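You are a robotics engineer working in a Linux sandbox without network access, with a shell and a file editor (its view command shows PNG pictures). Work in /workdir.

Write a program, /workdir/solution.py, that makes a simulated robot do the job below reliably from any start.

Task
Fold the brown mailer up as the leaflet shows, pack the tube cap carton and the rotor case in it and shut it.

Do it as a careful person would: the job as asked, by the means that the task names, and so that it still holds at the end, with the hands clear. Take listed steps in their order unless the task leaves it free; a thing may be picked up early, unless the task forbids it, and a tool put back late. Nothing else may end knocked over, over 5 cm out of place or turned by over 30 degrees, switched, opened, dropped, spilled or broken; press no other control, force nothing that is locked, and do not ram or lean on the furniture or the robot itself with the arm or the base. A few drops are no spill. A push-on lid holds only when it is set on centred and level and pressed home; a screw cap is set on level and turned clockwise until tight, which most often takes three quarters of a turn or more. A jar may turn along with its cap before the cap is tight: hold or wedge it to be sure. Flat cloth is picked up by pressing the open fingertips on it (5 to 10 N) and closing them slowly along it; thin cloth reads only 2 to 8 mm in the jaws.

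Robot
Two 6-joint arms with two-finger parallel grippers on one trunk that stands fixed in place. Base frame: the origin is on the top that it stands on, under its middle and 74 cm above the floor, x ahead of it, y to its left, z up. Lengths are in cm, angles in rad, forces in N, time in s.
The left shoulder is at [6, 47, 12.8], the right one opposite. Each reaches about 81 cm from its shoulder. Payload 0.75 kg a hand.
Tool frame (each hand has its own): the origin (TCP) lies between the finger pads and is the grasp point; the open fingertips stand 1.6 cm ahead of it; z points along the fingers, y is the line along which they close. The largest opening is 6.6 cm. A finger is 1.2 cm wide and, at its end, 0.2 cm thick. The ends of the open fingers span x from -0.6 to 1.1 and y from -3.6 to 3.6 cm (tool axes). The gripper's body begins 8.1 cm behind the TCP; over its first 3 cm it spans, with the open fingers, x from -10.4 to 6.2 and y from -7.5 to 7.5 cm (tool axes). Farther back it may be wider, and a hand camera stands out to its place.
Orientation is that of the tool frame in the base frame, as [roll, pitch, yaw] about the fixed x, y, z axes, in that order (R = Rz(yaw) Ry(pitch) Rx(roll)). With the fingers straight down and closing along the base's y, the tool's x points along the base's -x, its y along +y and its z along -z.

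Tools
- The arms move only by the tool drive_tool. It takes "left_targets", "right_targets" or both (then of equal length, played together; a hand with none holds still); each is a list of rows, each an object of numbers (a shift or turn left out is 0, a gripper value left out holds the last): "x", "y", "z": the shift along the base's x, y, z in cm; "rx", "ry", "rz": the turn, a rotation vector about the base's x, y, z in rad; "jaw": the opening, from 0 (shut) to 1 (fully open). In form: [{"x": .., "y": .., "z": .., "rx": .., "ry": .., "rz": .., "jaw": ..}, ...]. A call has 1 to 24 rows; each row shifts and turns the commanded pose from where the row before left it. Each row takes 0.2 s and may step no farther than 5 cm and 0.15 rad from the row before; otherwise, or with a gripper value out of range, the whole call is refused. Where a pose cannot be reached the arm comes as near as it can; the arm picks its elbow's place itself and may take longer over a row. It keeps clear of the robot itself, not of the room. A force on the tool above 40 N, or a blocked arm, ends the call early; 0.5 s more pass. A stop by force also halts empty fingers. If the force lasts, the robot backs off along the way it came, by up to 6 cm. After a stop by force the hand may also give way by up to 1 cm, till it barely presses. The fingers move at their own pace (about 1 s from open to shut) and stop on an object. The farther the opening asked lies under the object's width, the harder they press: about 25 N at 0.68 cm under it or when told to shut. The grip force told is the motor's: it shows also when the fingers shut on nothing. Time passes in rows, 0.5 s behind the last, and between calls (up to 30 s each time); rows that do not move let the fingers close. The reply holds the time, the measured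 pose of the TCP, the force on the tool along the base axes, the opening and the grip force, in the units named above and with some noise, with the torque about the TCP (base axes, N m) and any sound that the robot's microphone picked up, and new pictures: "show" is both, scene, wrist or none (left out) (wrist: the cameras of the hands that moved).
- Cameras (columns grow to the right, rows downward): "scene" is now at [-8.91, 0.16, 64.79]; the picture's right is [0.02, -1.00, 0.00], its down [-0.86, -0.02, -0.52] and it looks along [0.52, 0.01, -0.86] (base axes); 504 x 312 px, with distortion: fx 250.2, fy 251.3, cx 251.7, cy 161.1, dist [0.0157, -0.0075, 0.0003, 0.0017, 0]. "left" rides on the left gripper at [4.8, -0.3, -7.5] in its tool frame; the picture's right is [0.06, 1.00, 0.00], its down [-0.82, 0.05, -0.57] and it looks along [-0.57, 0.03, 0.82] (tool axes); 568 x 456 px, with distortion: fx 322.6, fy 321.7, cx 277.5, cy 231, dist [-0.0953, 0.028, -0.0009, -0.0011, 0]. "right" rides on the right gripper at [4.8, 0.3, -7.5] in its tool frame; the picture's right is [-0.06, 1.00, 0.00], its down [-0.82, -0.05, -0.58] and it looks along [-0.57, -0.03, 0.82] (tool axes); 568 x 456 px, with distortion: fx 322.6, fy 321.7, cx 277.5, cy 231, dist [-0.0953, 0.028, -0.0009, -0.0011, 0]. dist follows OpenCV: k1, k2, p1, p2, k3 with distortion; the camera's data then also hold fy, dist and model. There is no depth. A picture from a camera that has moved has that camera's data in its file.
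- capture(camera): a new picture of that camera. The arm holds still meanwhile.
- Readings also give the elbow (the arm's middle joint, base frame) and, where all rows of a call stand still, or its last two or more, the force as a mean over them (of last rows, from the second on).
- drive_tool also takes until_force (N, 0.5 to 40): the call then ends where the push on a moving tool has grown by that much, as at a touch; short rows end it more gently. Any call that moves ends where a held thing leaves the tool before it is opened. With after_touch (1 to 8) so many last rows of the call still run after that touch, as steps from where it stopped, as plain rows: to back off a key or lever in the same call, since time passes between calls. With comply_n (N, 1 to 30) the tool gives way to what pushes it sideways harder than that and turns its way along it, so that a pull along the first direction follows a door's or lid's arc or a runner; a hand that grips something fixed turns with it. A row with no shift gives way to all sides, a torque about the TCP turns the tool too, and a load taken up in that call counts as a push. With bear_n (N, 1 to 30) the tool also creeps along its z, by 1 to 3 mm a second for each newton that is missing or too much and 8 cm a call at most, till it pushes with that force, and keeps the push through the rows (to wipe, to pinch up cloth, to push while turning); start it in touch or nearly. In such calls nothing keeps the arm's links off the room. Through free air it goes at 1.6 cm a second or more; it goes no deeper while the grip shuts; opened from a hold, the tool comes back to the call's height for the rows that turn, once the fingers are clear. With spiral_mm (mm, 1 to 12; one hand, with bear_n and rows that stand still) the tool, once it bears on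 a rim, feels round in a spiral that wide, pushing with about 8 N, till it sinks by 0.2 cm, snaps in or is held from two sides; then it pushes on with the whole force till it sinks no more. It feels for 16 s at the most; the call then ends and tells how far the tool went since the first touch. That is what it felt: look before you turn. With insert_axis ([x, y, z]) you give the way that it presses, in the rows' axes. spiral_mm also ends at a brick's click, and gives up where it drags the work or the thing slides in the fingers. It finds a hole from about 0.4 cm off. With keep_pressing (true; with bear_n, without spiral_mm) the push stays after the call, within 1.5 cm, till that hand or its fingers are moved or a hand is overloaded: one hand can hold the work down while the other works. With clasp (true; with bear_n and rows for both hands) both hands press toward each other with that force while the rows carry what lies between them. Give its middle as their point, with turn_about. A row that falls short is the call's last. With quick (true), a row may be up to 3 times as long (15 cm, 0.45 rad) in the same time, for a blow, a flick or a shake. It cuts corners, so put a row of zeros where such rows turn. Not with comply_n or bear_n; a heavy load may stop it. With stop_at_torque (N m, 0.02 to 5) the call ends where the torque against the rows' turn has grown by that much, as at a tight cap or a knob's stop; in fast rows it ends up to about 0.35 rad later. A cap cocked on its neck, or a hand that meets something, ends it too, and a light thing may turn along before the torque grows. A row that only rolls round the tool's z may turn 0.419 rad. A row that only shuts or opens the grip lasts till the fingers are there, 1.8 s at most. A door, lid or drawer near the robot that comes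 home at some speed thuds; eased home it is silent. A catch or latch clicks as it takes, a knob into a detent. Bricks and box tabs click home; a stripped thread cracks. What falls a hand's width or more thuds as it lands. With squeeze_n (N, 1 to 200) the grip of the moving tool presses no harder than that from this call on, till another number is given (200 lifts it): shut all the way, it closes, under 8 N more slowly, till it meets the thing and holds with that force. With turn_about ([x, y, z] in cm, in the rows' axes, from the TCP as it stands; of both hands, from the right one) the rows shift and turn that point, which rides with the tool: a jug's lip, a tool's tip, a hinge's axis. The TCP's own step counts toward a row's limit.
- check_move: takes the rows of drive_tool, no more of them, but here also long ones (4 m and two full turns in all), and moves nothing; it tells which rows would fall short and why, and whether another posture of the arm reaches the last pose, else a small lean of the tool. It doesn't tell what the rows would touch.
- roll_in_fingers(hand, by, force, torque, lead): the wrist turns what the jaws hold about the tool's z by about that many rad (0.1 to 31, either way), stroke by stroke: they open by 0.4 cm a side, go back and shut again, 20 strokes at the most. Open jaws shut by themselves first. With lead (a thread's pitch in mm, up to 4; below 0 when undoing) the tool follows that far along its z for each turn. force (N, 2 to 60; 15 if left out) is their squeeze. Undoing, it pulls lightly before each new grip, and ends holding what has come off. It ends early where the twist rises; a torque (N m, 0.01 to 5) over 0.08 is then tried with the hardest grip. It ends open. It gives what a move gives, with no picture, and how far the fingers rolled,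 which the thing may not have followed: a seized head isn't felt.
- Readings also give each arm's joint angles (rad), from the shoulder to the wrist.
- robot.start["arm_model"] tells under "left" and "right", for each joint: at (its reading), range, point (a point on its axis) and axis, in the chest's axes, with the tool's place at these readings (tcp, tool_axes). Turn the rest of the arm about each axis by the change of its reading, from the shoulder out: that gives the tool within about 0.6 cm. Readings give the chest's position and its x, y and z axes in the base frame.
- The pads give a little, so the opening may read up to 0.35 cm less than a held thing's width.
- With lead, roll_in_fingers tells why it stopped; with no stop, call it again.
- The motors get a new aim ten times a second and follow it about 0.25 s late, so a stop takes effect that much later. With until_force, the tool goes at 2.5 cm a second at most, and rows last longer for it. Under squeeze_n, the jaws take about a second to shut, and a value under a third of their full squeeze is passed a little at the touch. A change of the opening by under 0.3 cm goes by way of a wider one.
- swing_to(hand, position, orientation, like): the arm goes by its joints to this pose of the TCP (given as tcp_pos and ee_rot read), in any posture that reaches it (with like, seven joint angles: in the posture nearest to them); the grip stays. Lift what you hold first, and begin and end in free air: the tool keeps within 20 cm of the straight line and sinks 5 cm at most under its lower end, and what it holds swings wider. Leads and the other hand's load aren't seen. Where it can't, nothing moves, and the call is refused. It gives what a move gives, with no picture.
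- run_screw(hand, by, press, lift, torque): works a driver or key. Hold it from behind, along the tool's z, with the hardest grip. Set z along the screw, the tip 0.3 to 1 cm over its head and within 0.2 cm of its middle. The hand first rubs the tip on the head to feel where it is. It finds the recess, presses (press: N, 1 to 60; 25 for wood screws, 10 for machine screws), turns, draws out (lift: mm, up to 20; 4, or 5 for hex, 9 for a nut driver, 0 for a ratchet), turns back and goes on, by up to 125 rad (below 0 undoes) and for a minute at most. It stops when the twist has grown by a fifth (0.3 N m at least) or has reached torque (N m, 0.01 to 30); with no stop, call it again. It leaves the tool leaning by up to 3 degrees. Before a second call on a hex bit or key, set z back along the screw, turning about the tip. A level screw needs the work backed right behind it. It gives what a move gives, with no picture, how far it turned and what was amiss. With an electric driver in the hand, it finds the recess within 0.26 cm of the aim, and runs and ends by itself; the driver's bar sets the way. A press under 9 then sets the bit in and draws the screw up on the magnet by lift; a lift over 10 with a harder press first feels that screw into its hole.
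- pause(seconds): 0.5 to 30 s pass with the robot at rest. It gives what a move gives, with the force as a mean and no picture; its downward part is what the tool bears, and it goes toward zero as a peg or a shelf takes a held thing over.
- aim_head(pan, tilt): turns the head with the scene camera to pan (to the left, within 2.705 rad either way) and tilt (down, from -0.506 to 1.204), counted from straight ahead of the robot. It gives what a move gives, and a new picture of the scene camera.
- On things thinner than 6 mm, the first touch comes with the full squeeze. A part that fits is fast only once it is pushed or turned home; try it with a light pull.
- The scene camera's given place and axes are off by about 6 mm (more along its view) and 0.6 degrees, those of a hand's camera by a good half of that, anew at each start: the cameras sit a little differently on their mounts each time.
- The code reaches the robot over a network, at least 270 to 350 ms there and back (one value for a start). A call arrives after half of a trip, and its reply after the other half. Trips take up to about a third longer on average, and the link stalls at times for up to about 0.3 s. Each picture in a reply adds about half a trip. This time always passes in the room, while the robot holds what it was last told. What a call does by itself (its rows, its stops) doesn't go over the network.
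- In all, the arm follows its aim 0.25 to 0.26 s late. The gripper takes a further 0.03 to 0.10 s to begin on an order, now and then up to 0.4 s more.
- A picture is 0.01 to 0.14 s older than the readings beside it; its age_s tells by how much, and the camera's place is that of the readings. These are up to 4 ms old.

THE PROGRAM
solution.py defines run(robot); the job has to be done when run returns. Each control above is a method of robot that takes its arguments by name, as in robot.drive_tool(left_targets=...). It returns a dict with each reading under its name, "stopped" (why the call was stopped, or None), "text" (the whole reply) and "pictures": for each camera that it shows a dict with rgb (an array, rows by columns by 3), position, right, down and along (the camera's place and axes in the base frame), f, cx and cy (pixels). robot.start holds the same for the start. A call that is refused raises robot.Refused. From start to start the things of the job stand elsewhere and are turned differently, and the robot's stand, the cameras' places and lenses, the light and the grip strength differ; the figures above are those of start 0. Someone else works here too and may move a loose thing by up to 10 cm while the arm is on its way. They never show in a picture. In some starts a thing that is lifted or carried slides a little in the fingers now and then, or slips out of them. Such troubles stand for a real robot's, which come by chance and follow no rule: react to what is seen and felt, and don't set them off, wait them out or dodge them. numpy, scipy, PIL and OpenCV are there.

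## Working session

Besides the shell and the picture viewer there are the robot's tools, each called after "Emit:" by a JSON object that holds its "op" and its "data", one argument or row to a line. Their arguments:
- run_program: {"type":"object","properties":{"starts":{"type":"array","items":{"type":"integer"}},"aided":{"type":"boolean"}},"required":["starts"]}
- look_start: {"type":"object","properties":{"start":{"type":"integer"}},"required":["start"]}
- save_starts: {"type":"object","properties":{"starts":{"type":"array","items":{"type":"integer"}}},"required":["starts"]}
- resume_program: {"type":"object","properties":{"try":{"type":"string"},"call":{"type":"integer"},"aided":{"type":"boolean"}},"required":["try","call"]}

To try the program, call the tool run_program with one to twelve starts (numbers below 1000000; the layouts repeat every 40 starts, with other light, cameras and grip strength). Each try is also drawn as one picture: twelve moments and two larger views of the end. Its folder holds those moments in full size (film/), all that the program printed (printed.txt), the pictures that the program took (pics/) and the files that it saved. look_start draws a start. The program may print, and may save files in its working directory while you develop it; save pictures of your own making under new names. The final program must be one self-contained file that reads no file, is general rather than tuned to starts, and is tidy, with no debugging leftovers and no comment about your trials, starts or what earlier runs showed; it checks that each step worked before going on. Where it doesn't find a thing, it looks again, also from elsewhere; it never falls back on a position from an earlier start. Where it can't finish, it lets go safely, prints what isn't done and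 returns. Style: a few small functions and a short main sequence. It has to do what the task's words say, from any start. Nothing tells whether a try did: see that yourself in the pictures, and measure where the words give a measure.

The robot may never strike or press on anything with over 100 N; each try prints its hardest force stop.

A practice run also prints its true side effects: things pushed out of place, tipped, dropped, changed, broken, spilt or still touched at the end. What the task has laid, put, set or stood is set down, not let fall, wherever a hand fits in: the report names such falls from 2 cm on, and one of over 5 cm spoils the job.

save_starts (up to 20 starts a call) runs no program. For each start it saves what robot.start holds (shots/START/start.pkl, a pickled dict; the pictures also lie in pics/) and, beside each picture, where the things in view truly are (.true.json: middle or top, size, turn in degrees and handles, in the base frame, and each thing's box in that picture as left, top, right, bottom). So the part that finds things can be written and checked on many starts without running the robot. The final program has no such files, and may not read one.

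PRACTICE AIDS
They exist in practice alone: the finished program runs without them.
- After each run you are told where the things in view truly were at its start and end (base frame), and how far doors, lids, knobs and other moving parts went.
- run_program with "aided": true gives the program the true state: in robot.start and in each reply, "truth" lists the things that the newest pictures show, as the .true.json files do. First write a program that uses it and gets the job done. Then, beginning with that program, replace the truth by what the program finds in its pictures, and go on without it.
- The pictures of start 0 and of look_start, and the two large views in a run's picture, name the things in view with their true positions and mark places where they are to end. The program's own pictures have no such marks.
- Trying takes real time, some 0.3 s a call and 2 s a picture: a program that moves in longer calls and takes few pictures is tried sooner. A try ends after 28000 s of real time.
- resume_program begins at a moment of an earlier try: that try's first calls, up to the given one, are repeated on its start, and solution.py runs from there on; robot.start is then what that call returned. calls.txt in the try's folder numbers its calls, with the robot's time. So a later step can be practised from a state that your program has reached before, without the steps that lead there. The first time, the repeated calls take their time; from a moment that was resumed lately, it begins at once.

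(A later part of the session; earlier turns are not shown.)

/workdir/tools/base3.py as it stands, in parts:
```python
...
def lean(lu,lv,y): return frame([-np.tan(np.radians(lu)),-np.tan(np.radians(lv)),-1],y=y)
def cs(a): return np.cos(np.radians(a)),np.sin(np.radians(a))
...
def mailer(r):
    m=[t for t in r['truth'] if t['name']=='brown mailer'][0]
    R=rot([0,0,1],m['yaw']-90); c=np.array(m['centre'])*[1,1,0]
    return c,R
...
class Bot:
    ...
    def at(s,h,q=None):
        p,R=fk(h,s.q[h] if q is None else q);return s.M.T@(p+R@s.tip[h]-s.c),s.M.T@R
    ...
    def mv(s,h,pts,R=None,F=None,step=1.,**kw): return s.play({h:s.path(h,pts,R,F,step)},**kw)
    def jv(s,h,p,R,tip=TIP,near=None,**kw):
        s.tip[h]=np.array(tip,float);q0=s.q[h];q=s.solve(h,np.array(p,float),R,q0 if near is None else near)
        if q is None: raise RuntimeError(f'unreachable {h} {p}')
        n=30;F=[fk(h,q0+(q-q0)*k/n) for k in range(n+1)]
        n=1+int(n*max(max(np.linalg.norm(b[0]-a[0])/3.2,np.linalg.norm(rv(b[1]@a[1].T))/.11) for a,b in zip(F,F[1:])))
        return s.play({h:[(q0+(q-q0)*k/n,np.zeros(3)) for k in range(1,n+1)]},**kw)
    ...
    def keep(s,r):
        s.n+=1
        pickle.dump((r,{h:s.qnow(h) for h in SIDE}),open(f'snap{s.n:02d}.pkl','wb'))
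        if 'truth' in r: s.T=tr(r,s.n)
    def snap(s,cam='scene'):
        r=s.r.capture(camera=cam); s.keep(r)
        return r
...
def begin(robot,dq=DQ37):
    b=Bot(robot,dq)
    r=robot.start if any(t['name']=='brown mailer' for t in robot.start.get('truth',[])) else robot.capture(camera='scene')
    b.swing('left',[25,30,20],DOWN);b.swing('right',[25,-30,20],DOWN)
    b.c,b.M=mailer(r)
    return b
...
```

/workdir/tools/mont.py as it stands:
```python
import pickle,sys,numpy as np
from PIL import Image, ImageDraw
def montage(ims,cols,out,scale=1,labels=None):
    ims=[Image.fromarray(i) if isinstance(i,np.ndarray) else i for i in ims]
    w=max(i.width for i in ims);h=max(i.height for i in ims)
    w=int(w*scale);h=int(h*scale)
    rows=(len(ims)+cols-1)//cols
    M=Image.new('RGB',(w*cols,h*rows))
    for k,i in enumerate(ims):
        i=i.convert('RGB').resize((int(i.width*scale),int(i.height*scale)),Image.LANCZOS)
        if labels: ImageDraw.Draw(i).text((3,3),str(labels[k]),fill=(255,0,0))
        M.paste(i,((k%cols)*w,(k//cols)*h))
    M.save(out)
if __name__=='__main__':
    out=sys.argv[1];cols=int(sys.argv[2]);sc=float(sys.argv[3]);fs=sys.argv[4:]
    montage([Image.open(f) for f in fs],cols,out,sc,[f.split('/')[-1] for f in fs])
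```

```bash
cd /workdir && cat tools/base3.py && cat tools/last.sh
```

```text
import numpy as np, pickle, time, re
from scipy.spatial.transform import Rotation as Rot
np.set_printoptions(precision=2,suppress=True,linewidth=200)
LOG=open('log.txt','w')
def log(*a): print(*a,file=LOG,flush=True)
U,V,Z=np.eye(3)
def unit(v):
    v=np.array(v,float); return v/np.linalg.norm(v)
def frame(z,y=None,x=None):
    z=unit(z)
    x=unit(np.cross(y,z)) if y is not None else unit(x-z*(x@z))
    return np.column_stack([x,np.cross(z,x),z])
DOWN=frame([0,0,-1],y=[0,1,0])
def rot(ax,deg): return Rot.from_rotvec(unit(ax)*np.radians(deg)).as_matrix()
def rv(R): return Rot.from_matrix(R).as_rotvec()
def lean(lu,lv,y): return frame([-np.tan(np.radians(lu)),-np.tan(np.radians(lv)),-1],y=y)
def cs(a): return np.cos(np.radians(a)),np.sin(np.radians(a))
def extra(r):
    return ' | '.join(l for l in r['text'].split('\n') if not re.match(r'(t:|left_|right_|chest|head pan|left joints|right joints|stops so far)',l))
def tr(r,n=0):
    T={t['name'].replace('brown mailer','').strip() or 'base':t for t in r['truth']}
    m=T.get('base')
    s=f"base {m['centre']} yaw {m['yaw']} tilt {m['tilt']} " if m else ''
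    log(f'  TRUTH#{n}',s,' '.join(''.join(w[0] for w in k.split())+f"={t['now']:.0f}" for k,t in sorted(T.items()) if 'now' in t and abs(t['now'])>0.5))
    return T
def mailer(r):
    m=[t for t in r['truth'] if t['name']=='brown mailer'][0]
    R=rot([0,0,1],m['yaw']-90); c=np.array(m['centre'])*[1,1,0]
    return c,R
SIDE={'left':-1,'right':1}
LIMITS=np.array([[-3.05,3.05],[-1.81,1.22],[0.035,3.1],[-3.05,3.05],[-1.83,2.19],[-3.05,3.05]])
TOOL=np.array([[0,0,1],[0,1,0],[-1,0,0.]])
HAND=19.97
def rx(a): c,s=np.cos(a),np.sin(a); return np.array([[1,0,0],[0,c,-s],[0,s,c]])
def ry(a): c,s=np.cos(a),np.sin(a); return np.array([[c,0,s],[0,1,0],[-s,0,c]])
def rz(a): c,s=np.cos(a),np.sin(a); return np.array([[c,-s,0],[s,c,0],[0,0,1]])
def chain(h,q):
    s=SIDE[h]; S=np.array([6,-47*s,12.8])
    A=rz(s*q[0]); B=A@ry(q[1]); E=S+B@[6,0,30]; C=B@ry(q[2]-np.pi/2); W=E+C@[30,0,0]
    D=C@rx(s*q[3]); F=D@ry(q[4]); G=F@rx(s*q[5]); P=W+F@[HAND,0,0]
    return P,G@TOOL,np.array([S,S,E,W,W,W]),np.array([[0,0,s],A[:,1],A[:,1],s*C[:,0],D[:,1],s*F[:,0]])
def fk(h,q): return chain(h,q)[:2]
def jac(h,q,p=None):
    P,R,pts,ax=chain(h,q)
    return np.vstack([np.cross(ax,(P if p is None else p)-pts).T,ax.T])
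def iks(h,p,R):
    s=SIDE[h]; w=np.array(p)-HAND*R[:,2]-[6,-47*s,12.8]
    r=np.hypot(w[0],w[1]); d=np.linalg.norm(w); L=np.hypot(6,30)
    if d>L+30-0.3: return []
    el=np.arctan2(w[2],r); a=np.arccos((L*L+d*d-900)/(2*L*d)); b=np.arccos((900+d*d-L*L)/(60*d))
    q2=np.pi/2-el-a-np.arctan2(6,30); q3=np.pi/2-q2-(el-b); az=np.arctan2(w[1],w[0])
    M=(rz(az)@ry(q2+q3-np.pi/2)).T@R@TOOL.T
    out=[]
    for k in (1,-1):
        q5=k*np.arccos(np.clip(M[0,0],-1,1))
        q=np.array([s*az,q2,q3,s*np.arctan2(k*M[1,0],-k*M[2,0]),q5,s*np.arctan2(k*M[0,1],k*M[0,2])])
        if np.all(q>=LIMITS[:,0]) and np.all(q<=LIMITS[:,1]): out.append(q)
    return out
def ik(h,p,R,near):
    c=iks(h,p,R)
    return min(c,key=lambda q:np.abs(q-near).sum()) if c else None
def joints(r,h): return np.delete(np.array(r[h+'_joint angles'],float),2)
KP=np.array([215,265,227,30,37,30.])
STICK=np.array([1.67,3.45,7.8,2.49,3.11,2.71])/1000
def gravity(h,q):
    P,R,pts,ax=chain(h,q);W=pts[3]
    def t(p): return -np.cross(ax,p-pts)[:,2]/100
    return 6.63*t(pts[2])*[1,1,0,0,0,0]+12*t(W)*[1,1,1,0,0,0]+t(W+91*R[:,2]-7.85*R[:,0])-t(W)
def lead(h,q,way):
    g=gravity(h,q)
    return (-g*[0,2.66,2.44,7.56,2.52,0]+way*abs(g)*[0,1.45,0,0,0,0])/1000+way*STICK
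def jtip(h,q,tip):
    p,R=fk(h,q);return jac(h,q,p+R@tip)[:3]
DQ37={'left':np.radians([0.63,0.74,-0.48,-2.33,0.12,1.02]),'right':np.radians([0.85,0.48,-0.06,-2.71,-0.32,0.26])}
TIP=np.array([0,0,1.6])
class Bot:
    def __init__(s,robot,dq):
        s.r=robot; s.last=robot.start; s.n=0; s.dq=dq; s.c=np.zeros(3); s.M=np.eye(3)
        s.cmd={};s.q={};s.way={h:np.zeros(6) for h in SIDE};s.F={h:np.zeros(3) for h in SIDE};s.tip={h:TIP for h in SIDE};s.w={h:6.6 for h in SIDE}
    def read(s,h):
        return np.array(s.last[h+'_tcp_pos'],float),Rot.from_euler('xyz',s.last[h+'_ee_rot']).as_matrix()
    def qnow(s,h):
        q=joints(s.last,h);p,R=s.read(h)
        for i in range(2):
            P,Q=fk(h,q);J=jac(h,q)*np.array([1,1,1,20,20,20])[:,None]
            q=q+np.linalg.solve(J.T@J+np.eye(6),J.T@np.r_[p-P,20*rv(R@Q.T)])
        return q+s.dq[h]
    def at(s,h,q=None):
        p,R=fk(h,s.q[h] if q is None else q);return s.M.T@(p+R@s.tip[h]-s.c),s.M.T@R
    def now(s,h): return s.at(h,s.qnow(h))[0]
    def felt(s,h):
        q=s.qnow(h);J=jtip(h,q,s.tip[h]).T/100/(KP*STICK)[:,None]
        return s.M.T@np.linalg.lstsq(J,(s.q[h]-q)/STICK,rcond=None)[0]+s.F[h]
    def swing(s,h,p,R):
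        q=ik(h,p,R,np.array([1,0,1.5,0,1,0]))
        P,Q=fk(h,q-s.dq[h])
        s.last=s.r.swing_to(hand=h,position=list(map(float,P)),orientation=list(map(float,Rot.from_matrix(Q).as_euler('xyz'))),like=list(map(float,np.insert(q,2,0))))
        s.cmd[h]=(P,Q);s.q[h]=q
    def solve(s,h,p,R,near):
        R=s.M@R;return ik(h,s.c+s.M@p-R@s.tip[h],R,near)
    def path(s,h,pts,R=None,F=None,step=1.):
        pts=np.array(pts,float).reshape(-1,3);q=s.q[h];p0,R0=s.at(h);F0=s.F[h];out=[]
        Rs=np.broadcast_to(R0 if R is None else R,(len(pts),3,3));Fs=np.broadcast_to(np.zeros(3) if F is None else F,pts.shape)
        for p,R,F in zip(pts,Rs,Fs):
            w=rv(R@R0.T);n=1+int(max(np.linalg.norm(p-p0)/step,np.linalg.norm(w)/.1,np.linalg.norm(F-F0)/5))
            for k in np.arange(1,n+1)/n:
                q1=s.solve(h,p0+(p-p0)*k,Rot.from_rotvec(w*k).as_matrix()@R0,q)
                if q1 is None or abs(q1-q).max()>0.8: raise RuntimeError(f'unreachable {h} {p} {q} {q1}')
                q=q1;out.append((q,F0+(F-F0)*k))
            p0,R0,F0=p,R,F
        return out
    def mv(s,h,pts,R=None,F=None,step=1.,**kw): return s.play({h:s.path(h,pts,R,F,step)},**kw)
    def jv(s,h,p,R,tip=TIP,near=None,**kw):
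        s.tip[h]=np.array(tip,float);q0=s.q[h];q=s.solve(h,np.array(p,float),R,q0 if near is None else near)
        if q is None: raise RuntimeError(f'unreachable {h} {p}')
        n=30;F=[fk(h,q0+(q-q0)*k/n) for k in range(n+1)]
        n=1+int(n*max(max(np.linalg.norm(b[0]-a[0])/3.2,np.linalg.norm(rv(b[1]@a[1].T))/.11) for a,b in zip(F,F[1:])))
        return s.play({h:[(q0+(q-q0)*k/n,np.zeros(3)) for k in range(1,n+1)]},**kw)
    def play(s,paths,w=None,tail=1,show=None,**kw):
        n=max(len(v) for v in paths.values())+tail;rows={};states={}
        for h,qs in paths.items():
            qs=list(qs)+[qs[-1]]*(n-len(qs));q0=s.q[h];way=s.way[h];p0,R0=s.cmd[h];rows[h]=[];states[h]=[]
            for q,F in qs:
                way=np.clip(way+(q-q0)/0.002,-1,1);q0=q
                p,R=fk(h,q-s.dq[h]+lead(h,q,way)+jtip(h,q,s.tip[h]).T@s.M@F/100/KP);d=p-p0;t=rv(R@R0.T)
                k=min(1,4.95/(np.linalg.norm(d)+1e-9),0.149/(np.linalg.norm(t)+1e-9))
                p0,R0=p0+k*d,Rot.from_rotvec(k*t).as_matrix()@R0
                rows[h].append(dict(zip(('x','y','z','rx','ry','rz'),map(float,k*np.r_[d,t]))));states[h].append((q,F,way,(p0,R0)))
            if w is not None:
                ws=np.interp(np.arange(n),np.linspace(0,max(n-tail-1,1),np.size(w)),np.ravel(w));s.w[h]=ws[-1]
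                for r,x in zip(rows[h],ws): r['jaw']=float(np.clip(x/6.6,0,1))
        msg=''
        for i in range(0,n,24):
            if show and i+24>=n: kw['show']=show
            s.last=s.r.drive_tool(**{h+'_targets':rows[h][i:i+24] for h in rows},**kw)
            msg+=extra(s.last)
            if s.last['stopped'] or 'short' in msg:
                for h in paths: s.cmd[h]=s.read(h);s.q[h]=s.qnow(h);s.way[h]=np.zeros(6);s.F[h]=np.zeros(3)
                break
            for h in paths: s.q[h],s.F[h],s.way[h],s.cmd[h]=states[h][min(i+24,n)-1]
        for h in paths:
            p=s.at(h,paths[h][-1][0])[0]
            log(f"{s.last['t']:.0f} {h[0]} to",p,'err',s.now(h)-p,'push',s.felt(h).round(1),'F',round(np.linalg.norm(s.last[h+'_contact_force'])),'w',s.last[h+'_grip_width'],msg[:200])
        if s.last.get('pictures'): s.keep(s.last)
        if s.last['stopped'] or 'short' in msg: s.snap();raise SystemExit
        return s.last
    def jaw(s,h,w,n=5,**kw): return s.play({h:[(s.q[h],s.F[h])]},w=w,tail=n,**kw)
    def keep(s,r):
        s.n+=1
        pickle.dump((r,{h:s.qnow(h) for h in SIDE}),open(f'snap{s.n:02d}.pkl','wb'))
        if 'truth' in r: s.T=tr(r,s.n)
    def snap(s,cam='scene'):
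        r=s.r.capture(camera=cam); s.keep(r)
        return r
    def up(s,h,dz=8,d=(0,0,0),**kw):
        p=s.at(h)[0];return s.mv(h,[p,p+[0,0,dz]+np.array(d)],step=2.5,**kw)
    def touch(s,h,p,F=4):
        s.mv(h,[np.array(p)+Z*1.2],step=2.5,tail=0);s.mv(h,p,F=-F*Z,step=.4)
        return s.now(h)
    def hold(s,h,p,R,w,F=18):
        tip=TIP+[min((-.6,.6),key=lambda x:R[2,0]*x),0,0]
        s.jv(h,np.array(p)+9*Z,R,tip,w=w);p=s.touch(h,p);s.mv(h,p,F=-F*Z)
def begin(robot,dq=DQ37):
    b=Bot(robot,dq)
    r=robot.start if any(t['name']=='brown mailer' for t in robot.start.get('truth',[])) else robot.capture(camera='scene')
    b.swing('left',[25,30,20],DOWN);b.swing('right',[25,-30,20],DOWN)
    b.c,b.M=mailer(r)
    return b
def low(R,w):
    return min((np.array([x,y,1.6]) for x in (-.6,.6) for y in (-w/2,w/2)),key=lambda t:(R@t)[2]+1e-3*t[0])
OTHER={'left':'right','right':'left'}
def push(b,h,pts,F,R=None,step=.5,press=25,**kw):
    P=b.path(h,pts,R,F,step);o=OTHER[h]
    return b.play({h:P,o:[(b.q[o],np.array([-f[0],-f[1],-press])) for q,f in P]},**kw)
def clamp(b,h,e,n,amax=60,N=12,P=22,flip=1,w=6.6,show=None,gap=.3):
    """e: edge point, n: outward normal. inner finger presses, outer finger lifts the edge"""
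    ax=np.cross(n,Z);R0=frame(-Z,y=-n*flip);tip=np.array([0,flip*w/2,1.6])
    Rk=lambda a:rot(ax,a)@R0
    p=e-n*(w-gap)+.3*Z
    b.jv(h,p+5*Z,Rk(-4),tip,w=w)
    b.mv(h,p+Z,step=2,tail=0);b.mv(h,p,F=-6*Z,step=.4,show=show);p=b.now(h)
    b.mv(h,p,Rk(-3),F=-P*Z,tail=0)
    b.jaw(h,0,squeeze_n=N,show=show)
    p=p+n*.0;b.tip[h]=np.array([0,flip*b.last[h+'_grip_width']/2,1.6]);p=b.at(h)[0]*Z+b.now(h)*[1,1,0]
    a0=-3
    for a in range(10,amax+1,10):
        A=np.linspace(a0,a,4)[1:];a0=a
        b.mv(h,[p]*3,[Rk(k) for k in A],F=-P*Z,show=show)
        if b.last[h+'_grip_width']<4: break
    b.mv(h,[p,p-1.5*b.at(h)[1][:,2]+Z],w=[5.6,5.8,6.6],squeeze_n=200,show=show)

def turn(b,h,c,ax,deg,F=None,n=None,**kw):
    p,R=b.at(h);n=n or 1+int(abs(deg)/6);Q=[rot(ax,deg*k/n) for k in range(1,n+1)]
    return b.mv(h,[c+q@(p-c) for q in Q],[q@R for q in Q],F=F,step=2,**kw)
#!/bin/bash
# usage: last.sh [glob] [cols] [scale]
d=$(ls -d /workdir/runs/* | tail -1); echo $d; cut -c1-330 $d/log.txt | tail -${N:-60}
if [ -n "$1" ]; then cd $d/pics; python3 /workdir/tools/mont.py /workdir/v/a.png ${2:-4} ${3:-0.7} $(ls $1 | grep -v ^000 | tail -${K:-16}); fi
```

```bash
cd /workdir && cat tools/kin.py && sed -n '/^def run/,$p' solution.py && ls runs | tail -30
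```

```text
SIDE={'left':-1,'right':1}
LIMITS=np.array([[-3.05,3.05],[-1.81,1.22],[0.035,3.1],[-3.05,3.05],[-1.83,2.19],[-3.05,3.05]])
TOOL=np.array([[0,0,1],[0,1,0],[-1,0,0.]])
HAND=19.97
def rx(a): c,s=np.cos(a),np.sin(a); return np.array([[1,0,0],[0,c,-s],[0,s,c]])
def ry(a): c,s=np.cos(a),np.sin(a); return np.array([[c,0,s],[0,1,0],[-s,0,c]])
def rz(a): c,s=np.cos(a),np.sin(a); return np.array([[c,-s,0],[s,c,0],[0,0,1]])
def chain(h,q):
    s=SIDE[h]; S=np.array([6,-47*s,12.8])
    A=rz(s*q[0]); B=A@ry(q[1]); E=S+B@[6,0,30]; C=B@ry(q[2]-np.pi/2); W=E+C@[30,0,0]
    D=C@rx(s*q[3]); F=D@ry(q[4]); G=F@rx(s*q[5]); P=W+F@[HAND,0,0]
    return P,G@TOOL,np.array([S,S,E,W,W,W]),np.array([[0,0,s],A[:,1],A[:,1],s*C[:,0],D[:,1],s*F[:,0]])
def fk(h,q): return chain(h,q)[:2]
def jac(h,q,p=None):
    P,R,pts,ax=chain(h,q)
    return np.vstack([np.cross(ax,(P if p is None else p)-pts).T,ax.T])
def iks(h,p,R):
    s=SIDE[h]; w=np.array(p)-HAND*R[:,2]-[6,-47*s,12.8]
    r=np.hypot(w[0],w[1]); d=np.linalg.norm(w); L=np.hypot(6,30)
    if d>L+30-0.3: return []
    el=np.arctan2(w[2],r); a=np.arccos((L*L+d*d-900)/(2*L*d)); b=np.arccos((900+d*d-L*L)/(60*d))
    q2=np.pi/2-el-a-np.arctan2(6,30); q3=np.pi/2-q2-(el-b); az=np.arctan2(w[1],w[0])
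    M=(rz(az)@ry(q2+q3-np.pi/2)).T@R@TOOL.T
    out=[]
    for k in (1,-1):
        q5=k*np.arccos(np.clip(M[0,0],-1,1))
        q=np.array([s*az,q2,q3,s*np.arctan2(k*M[1,0],-k*M[2,0]),q5,s*np.arctan2(k*M[0,1],k*M[0,2])])
        if np.all(q>=LIMITS[:,0]) and np.all(q<=LIMITS[:,1]): out.append(q)
    return out
def ik(h,p,R,near):
    c=iks(h,p,R)
    return min(c,key=lambda q:np.abs(q-near).sum()) if c else None
def joints(r,h): return np.delete(np.array(r[h+'_joint angles'],float),2)
def run(robot):
    b=begin(robot);h='right';b.snap()
    v=-3
    arc=lambda a,r:np.array([5.16+r*cs(a)[0],v,.15+r*cs(a)[1]])
    a0=b.T['front wall']['now'];C=np.array([5.16,0,.15])
    for a in (95,120,140):
        R=rot(-V,a0+12-90)@lean(0,-25,-U)
        b.jv(h,arc(a0+3,2.5)-5*R[:,2],R,w=3);b.mv(h,arc(a0+3,2.5));b.jaw(h,0,show='wrist')
        turn(b,h,C,-V,a-a0-12,F=-6*Z,show='wrist')
        turn(b,h,C,-V,-.4*a-8,F=-2*Z,show='wrist')
        b.jaw(h,3.5,show='wrist');p,R=b.at(h);b.mv(h,p-7*R[:,2],show='wrist');b.c,b.M=mailer(b.last);a0=b.T['front wall']['now']
002_start1
004_start23
005_start28
006_start28
007_start28
008_start1
009_start10
009_start37
010_start10
010_start37
011_start37
012_start37
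013_start37
014_start37
015_start37
016_start37
017_start37
018_start37
019_start37
020_start37
021_start37
022_start37
023_start37
024_start37
025_start37
026_start37
```

View /workdir/start0/pics/000_scene.png

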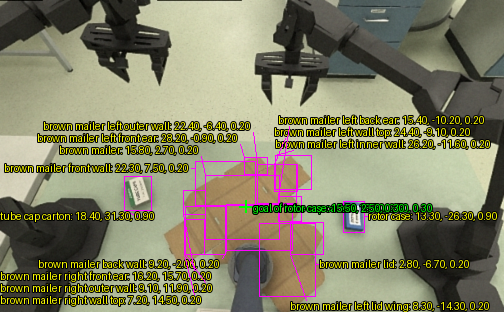

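```bash
cd /workdir && cut -c1-200 runs/026_start37/log.txt | tail -34; tail -3 runs/026_start37/calls.txt | cut -c1-200; grep -n "HALF" -A6 tools/flat.py | head -14; python3 -c "
import json;d=json.load(open('shots/37/pics/000_scene.true.json'));
for t in d['things'][:40]:
  if any(k in t['name'] for k in ('lid','front wall','inner','goal of r','leaf')) and 'left' not in t['name']: print({k:v for k,v in t.items() if k!='box'})"
```

```text
71 r to [ 7.16 -3.    1.64] err [-0.22  0.09  0.03] push [-0.2 -1.6 -1.4] F 8 w 0.22 
  TRUTH#2 base [21.4, 2.5, 0.2] yaw 89.0 tilt 0  fw=42
75 r to [ 5.33 -3.    2.64] err [-0.25 -0.15 -0.08] push [ 2.3  3.5 -6.6] F 7 w 0.19 
  TRUTH#3 base [21.5, 2.2, 0.2] yaw 89.0 tilt 0  fw=93
79 r to [ 7.08 -3.    1.76] err [ 0.06 -0.02  0.16] push [-0.1  0.4 -1.6] F 10 w 0.19 
  TRUTH#4 base [21.8, 2.5, 0.2] yaw 88.0 tilt 0  fw=49
82 r to [ 7.08 -3.    1.76] err [ 0.06 -0.03 -0.11] push [-0.1  0.1 -1.3] F 4 w 3.49 
  TRUTH#5 base [21.8, 2.5, 0.2] yaw 88.0 tilt 0  fw=47
84 r to [11.24 -5.96  6.54] err [-0.    0.02 -0.05] push [ 0.5 -0.2  1. ] F 4 w 3.49 
  TRUTH#6 base [21.8, 2.5, 0.2] yaw 88.0 tilt 0  fw=47
86 r to [ 9.09 -5.11  5.96] err [-0.09  0.11  0.04] push [ 1.2 -0.1  1.1] F 9 w 2.98 
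88 r to [ 6.76 -3.    2.07] err [ 0.06 -0.07  0.1 ] push [ 0.1  1.7 -1. ] F 2 w 2.98 
91 r to [ 6.76 -3.    2.07] err [-0.11  0.12  0.22] push [ 0.3  0.6 -3.4] F 8 w 0.22 
  TRUTH#7 base [21.7, 2.6, 0.2] yaw 88.0 tilt 0  fw=56
94 r to [ 4.26 -3.    2.48] err [-0.28 -0.11  0.01] push [ 3.8  3.9 -9.5] F 11 w 0.19 
  TRUTH#8 base [22.0, 2.4, 0.2] yaw 88.0 tilt 0  fw=119
98 r to [ 6.59 -3.    2.2 ] err [ 0.37 -0.07  0.4 ] push [-1.6  2.7 -5.6] F 6 w 0.19 
  TRUTH#9 base [22.4, 2.4, 0.2] yaw 87.0 tilt 0  fw=64
100 r to [ 6.59 -3.    2.2 ] err [ 0.21 -0.17 -0.1 ] push [-0.7  1.8 -2.6] F 5 w 3.49 
  TRUTH#10 base [22.4, 2.4, 0.2] yaw 87.0 tilt 0  fw=61
103 r to [ 9.38 -5.96  7.9 ] err [-0.05 -0.04 -0.12] push [-0.3 -1.   1.3] F 4 w 3.49 
  TRUTH#11 base [22.4, 2.4, 0.2] yaw 87.0 tilt 0  fw=61
104 r to [ 7.56 -5.11  6.74] err [-0.03 -0.09 -0.04] push [-0.2  0.2 -1. ] F 8 w 2.98 
106 r to [ 6.25 -3.    2.4 ] err [0.08 0.02 0.04] push [-0.5 -0.4  0.4] F 2 w 2.98 
109 r to [ 6.25 -3.    2.4 ] err [-0.24  0.29  0.26] push [ 1.  -1.8 -0.3] F 7 w 0.19 
  TRUTH#12 base [22.4, 2.7, 0.2] yaw 88.0 tilt 0  fw=72
113 r to [ 3.52 -3.    2.04] err [-0.29  0.04 -0.06] push [ 2.6  2.9 -3.3] F 10 w 0.19 
  TRUTH#13 base [22.6, 2.4, 0.2] yaw 87.0 tilt 0  fw=138 lfe=-3 rfe=-3
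118 r to [ 6.14 -3.    2.45] err [0.22 0.01 0.33] push [-0.5  2.4 -4.6] F 8 w 0.19 
  TRUTH#14 base [22.9, 2.3, 0.2] yaw 87.0 tilt 0  fw=76 lfe=-1 rfe=-1
121 r to [ 6.14 -3.    2.45] err [ 0.19 -0.02  0.04] push [-0.1  2.  -3.3] F 3 w 3.49 
  TRUTH#15 base [22.9, 2.3, 0.2] yaw 87.0 tilt 0  fw=73 lfe=-1 rfe=-1
123 r to [ 7.67 -5.96  8.61] err [-0.05  0.04  0.04] push [0.6 0.3 0.2] F 3 w 3.49 
  TRUTH#16 base [22.9, 2.3, 0.2] yaw 87.0 tilt 0  fw=73 lfe=-1 rfe=-1
45 118.2 s drive_tool
46 120.8 s drive_tool
47 123.4 s drive_tool
4:HALF=np.array([(11,1.05),(11,8.0),(10.8,8.05),(10.65,10.2),(9.2,12.7),(5.7,12.7),(5.35,12.35),(5.2,12.35),(5.2,14.25),(4.85,14.25),(4.55,20.5),(0.9,20.5),(0.9,20.7),(-.9,20.7),(-.9,20.5),(-4.55,20.5),(-4.85,14.25),(-5.2,14.25),(-5.2,12.35),(-5.35,12.35),(-5.7,12.7),(-9.2,12.7),(-10.65,10.2),(-10.8,8.05),(-11.3,7.6),(-11.9,9.0),(-12.9,10.3),(-14.2,11.3),(-15.7,12.1),(-18.6,12.1),(-20.4,7.4),(-21.1,7.3),(-21.1,6.9),(-24.6,6.85),(-25.8,6.2),(-26.3,5.0),(-26.3,0)])
5-def samples(half,ds=0.5):
6-    P=[];N=[];I=[]
7-    for s in (1,-1):
8-        for i,(a,b) in enumerate(zip(half[:-1]*[1,s],half[1:]*[1,s])):
9-            L=np.linalg.norm(b-a)
10-            if L<1.2: continue
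--
27:def fitflat(p,C0,R0,tcp,half=HALF,rngs=(40,25,12,6,4,3)):
28-    P,N,I=samples(half);x=np.zeros(6)
29-    def pose(x):
30-        D=Rot.from_rotvec(x[3:]).as_matrix();return tcp+x[:3]+D@(C0-tcp),D@R0
31-    for rng in rngs:
32-        C,R=pose(x)
{'name': 'brown mailer front wall', 'centre': [30.7, 3.1, 0.2], 'moves': 'turns', 'axis': [0.09, -1.0, 0.0], 'pivot': [27.8, 2.8, 0.2], 'now': 0.0, 'shut_open': [90.0, 0.0]}
{'name': 'brown mailer right inner wall', 'centre': [21.1, 20.1, 0.2], 'handles': [[20.9, 22.2, 0.2]], 'moves': 'turns', 'axis': [1.0, 0.09, 0.0], 'pivot': [21.3, 17.2, 0.2], 'now': -0.0, 'shut_open': [90.0, 0.0]}
```

```bash
cd /workdir && python3 -c "
import json,numpy as np
d=json.load(open('shots/37/pics/000_scene.true.json'))
m=[t for t in d['things'] if t['name']=='brown mailer'][0];a=np.radians(m['yaw']-90);R=np.array([[np.cos(a),np.sin(a)],[-np.sin(a),np.cos(a)]])
f=lambda p:(R@(np.array(p[:2])-m['centre'][:2])).round(1).tolist()
print(m)
for t in d['things']:
  print(t['name'][6:],f(t['centre']),[f(h) for h in t.get('handles',[])],t.get('shut_open'),{k:v for k,v in t.items() if k not in ('box','name','centre','handles','shut_open','moves','axis','pivot','now')})
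"; ls runs/026_start37; cat runs/026_start37/printed.txt | tail -5
```

```text
{'name': 'brown mailer', 'centre': [22.7, 2.4, 0.2], 'size': [16.6, 10.3, 0.3], 'yaw': 95.0, 'tilt': 0, 'foot_top_z': [0.0, 0.3], 'box': [220, 189, 282, 226]}
mailer [0.0, 0.0] [] None {'size': [16.6, 10.3, 0.3], 'yaw': 95.0, 'tilt': 0, 'foot_top_z': [0.0, 0.3]}
ap carton [-1.5, 28.1] [] None {'size': [8.0, 4.8, 1.8], 'yaw': 23.0, 'tilt': 0, 'foot_top_z': [0.0, 1.8]}
calls.txt
film
film.png
log.txt
pics
printed.txt
snap01.pkl
snap02.pkl
snap03.pkl
snap04.pkl
snap05.pkl
snap06.pkl
snap07.pkl
snap08.pkl
snap09.pkl
snap10.pkl
snap11.pkl
snap12.pkl
snap13.pkl
snap14.pkl
snap15.pkl
snap16.pkl
solution.pyTraceback (most recent call last):
  File "<string>", line 8, in <module>
    print(t['name'][6:],f(t['centre']),[f(h) for h in t.get('handles',[])],t.get('shut_open'),{k:v for k,v in t.items() if k not in ('box','name','centre','handles','shut_open','moves','axis','pivot','now')})
                          ~^^^^^^^^^^
KeyError: 'centre'
```

```bash
cd /workdir && python3 -c "
import json,numpy as np
d=json.load(open('shots/37/pics/000_scene.true.json'))
m=[t for t in d['things'] if t['name']=='brown mailer'][0];a=np.radians(m['yaw']-90);R=np.array([[np.cos(a),np.sin(a)],[-np.sin(a),np.cos(a)]])
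f=lambda p:(R@(np.array(p[:2])-m['centre'][:2])).round(1).tolist()
for t in d['things'][2:]:
  if 'left' in t['name']: continue
  print(t['name'][6:],f(t.get('centre',[0,0])),[f(h) for h in t.get('handles',[])],t.get('shut_open'),{k:v for k,v in t.items() if k not in ('box','name','centre','handles','shut_open','moves','axis','pivot','now')})
"
```

```text
mailer inside [-22.8, -0.4] [] None {'top': [22.3, 2.3, 0.3], 'size': [12.2, 7.6], 'yaw': 95.0}
case [-7.3, -31.5] [] None {'size': [7.2, 4.4, 1.8], 'yaw': 30.0, 'tilt': 0, 'foot_top_z': [0.0, 1.8]}
mailer front wall [8.0, 0.0] [] [90.0, 0.0] {}
mailer right front ear [7.9, 10.2] [[7.5, 12.0]] [90.0, 0.0] {}
mailer back wall [-8.1, -0.1] [] [90.0, 0.0] {}
mailer right outer wall [-0.0, 11.2] [] [90.0, 0.0] {}
mailer right wall top [-0.0, 14.6] [] [90.0, 0.0] {}
mailer right inner wall [-0.1, 17.8] [[-0.1, 19.9]] [90.0, 0.0] {}
```

```bash
cd /workdir && cat tools/base3.py - > solution.py <<'E'
def run(robot):
    b=begin(robot);h='right';b.snap()
    arc=lambda a,r,v=0:np.array([5.16+r*cs(a)[0],v,.15+r*cs(a)[1]])
    for hold in (0,12):
        a0=b.T['front wall']['now']
        R=lean(-15,0,V);s=1.5
        sx=1 if R[0,0]<0 else -1
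        tip=np.array([sx*(.6+.29*s),0,1.6-s])
        b.jv(h,arc(a0,5.84)+[2,0,5],R,tip,w=6)
        b.mv(h,arc(a0,5.84)+[1,0,0]);b.mv(h,arc(a0+2,5.84),show='wrist')
        for A in (np.linspace(a0+8,110,5),np.linspace(117,140,4),np.linspace(148,162,3)):
            b.mv(h,[arc(a,5.84) for a in A],F=[-6*Z+4*np.array([-cs(a)[1],0,cs(a)[0]]) for a in A],show='wrist')
        b.mv(h,b.at(h)[0],F=-18*Z,show='wrist')
        if hold: b.keep(robot.pause(seconds=hold));b.snap('right')
        b.mv(h,[arc(a,5.84) for a in np.linspace(160,85,8)],show='wrist')
        b.mv(h,arc(70,5.84)+[1,0,4],show='wrist');b.c,b.M=mailer(b.last)
    robot.pause(seconds=20);b.snap()
E
```

```text
(no output)
```

Emit:
{"op": "resume_program", "data": {
  "try": "026_start37",
  "call": 47,
  "aided": true
}}

```text
start 37: the program ran to its end; ended at 204 s after 25 calls; force stops 0; side effects: none; picture: runs/027_start37/film.png
truly, at the start (base frame, cm): brown mailer middle [22.7, 2.4, 0.2], turned 95.0 degrees; tube cap carton middle [18.8, 30.3, 0.9], turned 23.0 degrees; brown mailer inside top [22.3, 2.3, 0.3], turned 95.0 degrees; rotor case middle [18.2, -29.6, 0.9], turned 30.0 degrees; brown mailer left wall top middle [24.0, -12.2, 0.2], turned to -0.0 degrees (shut 90.0, open 0.0); brown mailer left outer wall middle [23.7, -8.9, 0.2], turned to -0.0 degrees (shut 90.0, open 0.0); brown mailer left inner wall middle [24.3, -15.3, 0.2], turned to -0.0 degrees (shut 90.0, open 0.0); brown mailer left front ear middle [31.6, -7.1, 0.2], turned to -0.0 degrees (shut 90.0, open 0.0); brown mailer left back ear middle [15.7, -8.6, 0.2], turned to 0.0 degrees (shut 90.0, open 0.0); brown mailer front wall middle [30.7, 3.1, 0.2], turned to 0.0 degrees (shut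 90.0, open 0.0); brown mailer right front ear middle [29.7, 13.3, 0.2], turned to -0.0 degrees (shut 90.0, open 0.0); brown mailer back wall middle [14.6, 1.6, 0.2], turned to -0.0 degrees (shut 90.0, open 0.0); brown mailer right outer wall middle [21.7, 13.6, 0.2], turned to -0.0 degrees (shut 90.0, open 0.0); brown mailer right wall top middle [21.4, 16.9, 0.2], turned to -0.0 degrees (shut 90.0, open 0.0); brown mailer right inner wall middle [21.1, 20.1, 0.2], turned to -0.0 degrees (shut 90.0, open 0.0); brown mailer left lid wing middle [7.6, -8.4, 0.2], turned to 0.0 degrees (shut 90.0, open 0.0)
truly, at the end (base frame, cm): brown mailer middle [12.4, 3.0, 0.2], turned 87.0 degrees; tube cap carton middle [18.8, 30.3, 0.9], turned 23.0 degrees; brown mailer inside top [12.0, 3.0, 0.3], turned 87.0 degrees; rotor case middle [18.2, -29.6, 0.9], turned 30.0 degrees; brown mailer front wall middle [18.4, 2.7, 3.0], turned to 72.6 degrees (shut 90.0, open 0.0); brown mailer left front ear middle [18.0, -7.5, 2.9], turned to -1.2 degrees (shut 90.0, open 0.0); brown mailer right front ear middle [18.9, 12.9, 2.9], turned to -1.2 degrees (shut 90.0, open 0.0); brown mailer left outer wall middle [11.9, -8.3, 0.2], turned to 0.1 degrees (shut 90.0, open 0.0); brown mailer right outer wall middle [13.0, 14.2, 0.2], turned to 0.0 degrees (shut 90.0, open 0.0); brown mailer left wall top middle [11.8, -11.6, 0.2], turned to -0.0 degrees (shut 90.0, open 0.0); brown mailer right wall top middle [13.1, 17.5, 0.2], turned to 0.0 degrees (shut 90.0, open 0.0); brown mailer right inner wall middle [13.2, 20.7, 0.2], turned to 0.0 degrees (shut 90.0, open 0.0); brown mailer back wall middle [4.3, 3.3, 0.2], turned to 0.2 degrees (shut 90.0, open 0.0); brown mailer left inner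 wall middle [11.6, -14.8, 0.2], turned to -0.0 degrees (shut 90.0, open 0.0); brown mailer left back ear middle [4.0, -6.9, 0.2], turned to 0.3 degrees (shut 90.0, open 0.0); brown mailer right back ear middle [5.0, 13.5, 0.2], turned to 0.4 degrees (shut 90.0, open 0.0)
truly, parts that move: brown mailer left wall top turns from 90 (shut) to 0 (open) degrees: -0 at the start, -0 to -0 on the way, -0 at the end; brown mailer left outer wall turns from 90 (shut) to 0 (open) degrees: -0 at the start, -0 to 0.4 on the way, 0.1 at the end; brown mailer left inner wall turns from 90 (shut) to 0 (open) degrees: -0 at the start, -0 to -0 on the way, -0 at the end; brown mailer left front ear turns from 90 (shut) to 0 (open) degrees: -0 at the start, -2.9 to -0 on the way, -1.2 at the end; brown mailer left back ear turns from 90 (shut) to 0 (open) degrees: 0 at the start, 0 to 0.4 on the way, 0.3 at the end; brown mailer front wall turns from 90 (shut) to 0 (open) degrees: 0 at the start, 0 to 138 on the way, 72.6 at the end; brown mailer right front ear turns from 90 (shut) to 0 (open) degrees: -0 at the start, -2.9 to -0 on the way, -1.2 at the end; brown mailer back wall turns from 90 (shut) to 0 (open) degrees: -0 at the start, -0 to 0.2 on the way, 0.2 at the end
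```

```bash
cd /workdir && tools/last.sh '*right*.png' 5 0.45
```

```text
/workdir/runs/027_start37
  TRUTH#1 base [22.9, 2.3, 0.2] yaw 87.0 tilt 0  fw=73 lfe=-1 rfe=-1
131 r to [ 8.91 -0.   10.72] err [-0.11  0.19 -0.05] push [ 0.2 -0.4  0.7] F 11 w 5.98 
133 r to [ 7.91 -0.    5.72] err [ 0.11 -0.06 -0.02] push [-0.6 -0.6  0.3] F 3 w 5.98 
134 r to [6.71 0.   5.78] err [ 0.16 -0.08 -0.06] push [-0.5  0.1  1.6] F 10 w 5.98 
  TRUTH#2 base [22.6, 2.3, 0.2] yaw 87.0 tilt 0  fw=73 lfe=-1 rfe=-1
137 r to [ 3.16 -0.    5.64] err [-0.97 -0.14 -1.03] push [-0.5 -0.4 -0.5] F 10 w 5.98 
  TRUTH#3 base [17.9, 2.6, 0.2] yaw 88.0 tilt 0  fw=78 lfe=-1 rfe=-1
139 r to [ 0.69 -0.    3.9 ] err [-0.56 -0.51 -1.21] push [-1.2 -0.8 -1.2] F 6 w 5.98 
  TRUTH#4 base [17.7, 2.5, 0.2] yaw 88.0 tilt 0  fw=106 lfe=-1 rfe=-1
141 r to [-0.39 -0.    1.95] err [-0.14 -0.44 -0.51] push [-0.6  0.1 -6. ] F 16 w 5.89 
  TRUTH#5 base [17.5, 2.5, 0.2] yaw 87.0 tilt 0  fw=120 lfe=-1 rfe=-1
142 r to [-0.39 -0.    1.95] err [-0.15 -0.43 -0.52] push [  0.5  -0.4 -14.4] F 22 w 5.89 
  TRUTH#6 base [17.5, 2.5, 0.2] yaw 87.0 tilt 0  fw=120 lfe=-1 rfe=-1
147 r to [5.67 0.   5.97] err [ 0.06 -0.04  0.02] push [-0.2 -0.7  0. ] F 9 w 5.98 
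  TRUTH#7 base [17.4, 2.4, 0.2] yaw 87.0 tilt 0  fw=73 lfe=-1 rfe=-1
149 r to [ 8.16 -0.    9.64] err [-0.02 -0.07  0.04] push [ 0.1 -0.2 -1. ] F 10 w 5.98 
  TRUTH#8 base [17.4, 2.4, 0.2] yaw 87.0 tilt 0  fw=73 lfe=-1 rfe=-1
151 r to [ 8.91  0.   10.72] err [-0.15 -0.05 -0.03] push [ 0.4 -0.1 -1.7] F 11 w 5.98 
153 r to [7.91 0.   5.72] err [0.07 0.   0.17] push [-0.1 -0.3 -1.2] F 3 w 5.98 
154 r to [ 6.71 -0.    5.78] err [ 0.33  0.01 -0.1 ] push [-1.4 -0.8  2.9] F 9 w 5.98 
  TRUTH#9 base [17.4, 2.5, 0.2] yaw 87.0 tilt 0  fw=75 lfe=-1 rfe=-1
157 r to [3.16 0.   5.64] err [-0.4  -0.33 -0.82] push [-2.   0.9  0.6] F 9 w 5.98 
  TRUTH#10 base [16.6, 2.4, 0.2] yaw 87.0 tilt 0  fw=113 lfe=-1 rfe=-1
159 r to [0.69 0.   3.9 ] err [-0.07 -0.61 -1.11] push [-2.4 -0.8  1.1] F 6 w 5.98 
  TRUTH#11 base [13.7, 2.6, 0.2] yaw 87.0 tilt 0  fw=114 lfe=-1 rfe=-1
161 r to [-0.39 -0.    1.95] err [ 0.52 -0.57 -0.49] push [-2.4  1.4 -1.3] F 13 w 5.92 
  TRUTH#12 base [12.7, 2.6, 0.2] yaw 87.0 tilt 0  fw=120 lfe=-1 rfe=-1
162 r to [-0.39 -0.    1.95] err [ 0.51 -0.55 -0.51] push [ -1.7   0.  -11.3] F 23 w 5.89 
  TRUTH#13 base [12.7, 2.6, 0.2] yaw 87.0 tilt 0  fw=120 lfe=-1 rfe=-1
  TRUTH#14 base [12.7, 2.6, 0.2] yaw 87.0 tilt 0  fw=120 lfe=-1 rfe=-1
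  TRUTH#15 base [12.7, 2.6, 0.2] yaw 87.0 tilt 0  fw=120 lfe=-1 rfe=-1
180 r to [ 5.67 -0.    5.97] err [0.01 0.03 0.15] push [ 0.4  1.2 -0.2] F 8 w 5.98 
  TRUTH#16 base [12.4, 3.0, 0.2] yaw 87.0 tilt 0  fw=73 lfe=-1 rfe=-1
183 r to [8.16 0.   9.64] err [0.1  0.09 0.12] push [0.1 0.9 1.6] F 4 w 5.98 
  TRUTH#17 base [12.4, 3.0, 0.2] yaw 87.0 tilt 0  fw=73 lfe=-1 rfe=-1
  TRUTH#18 base [12.4, 3.0, 0.2] yaw 87.0 tilt 0  fw=73 lfe=-1 rfe=-1
```

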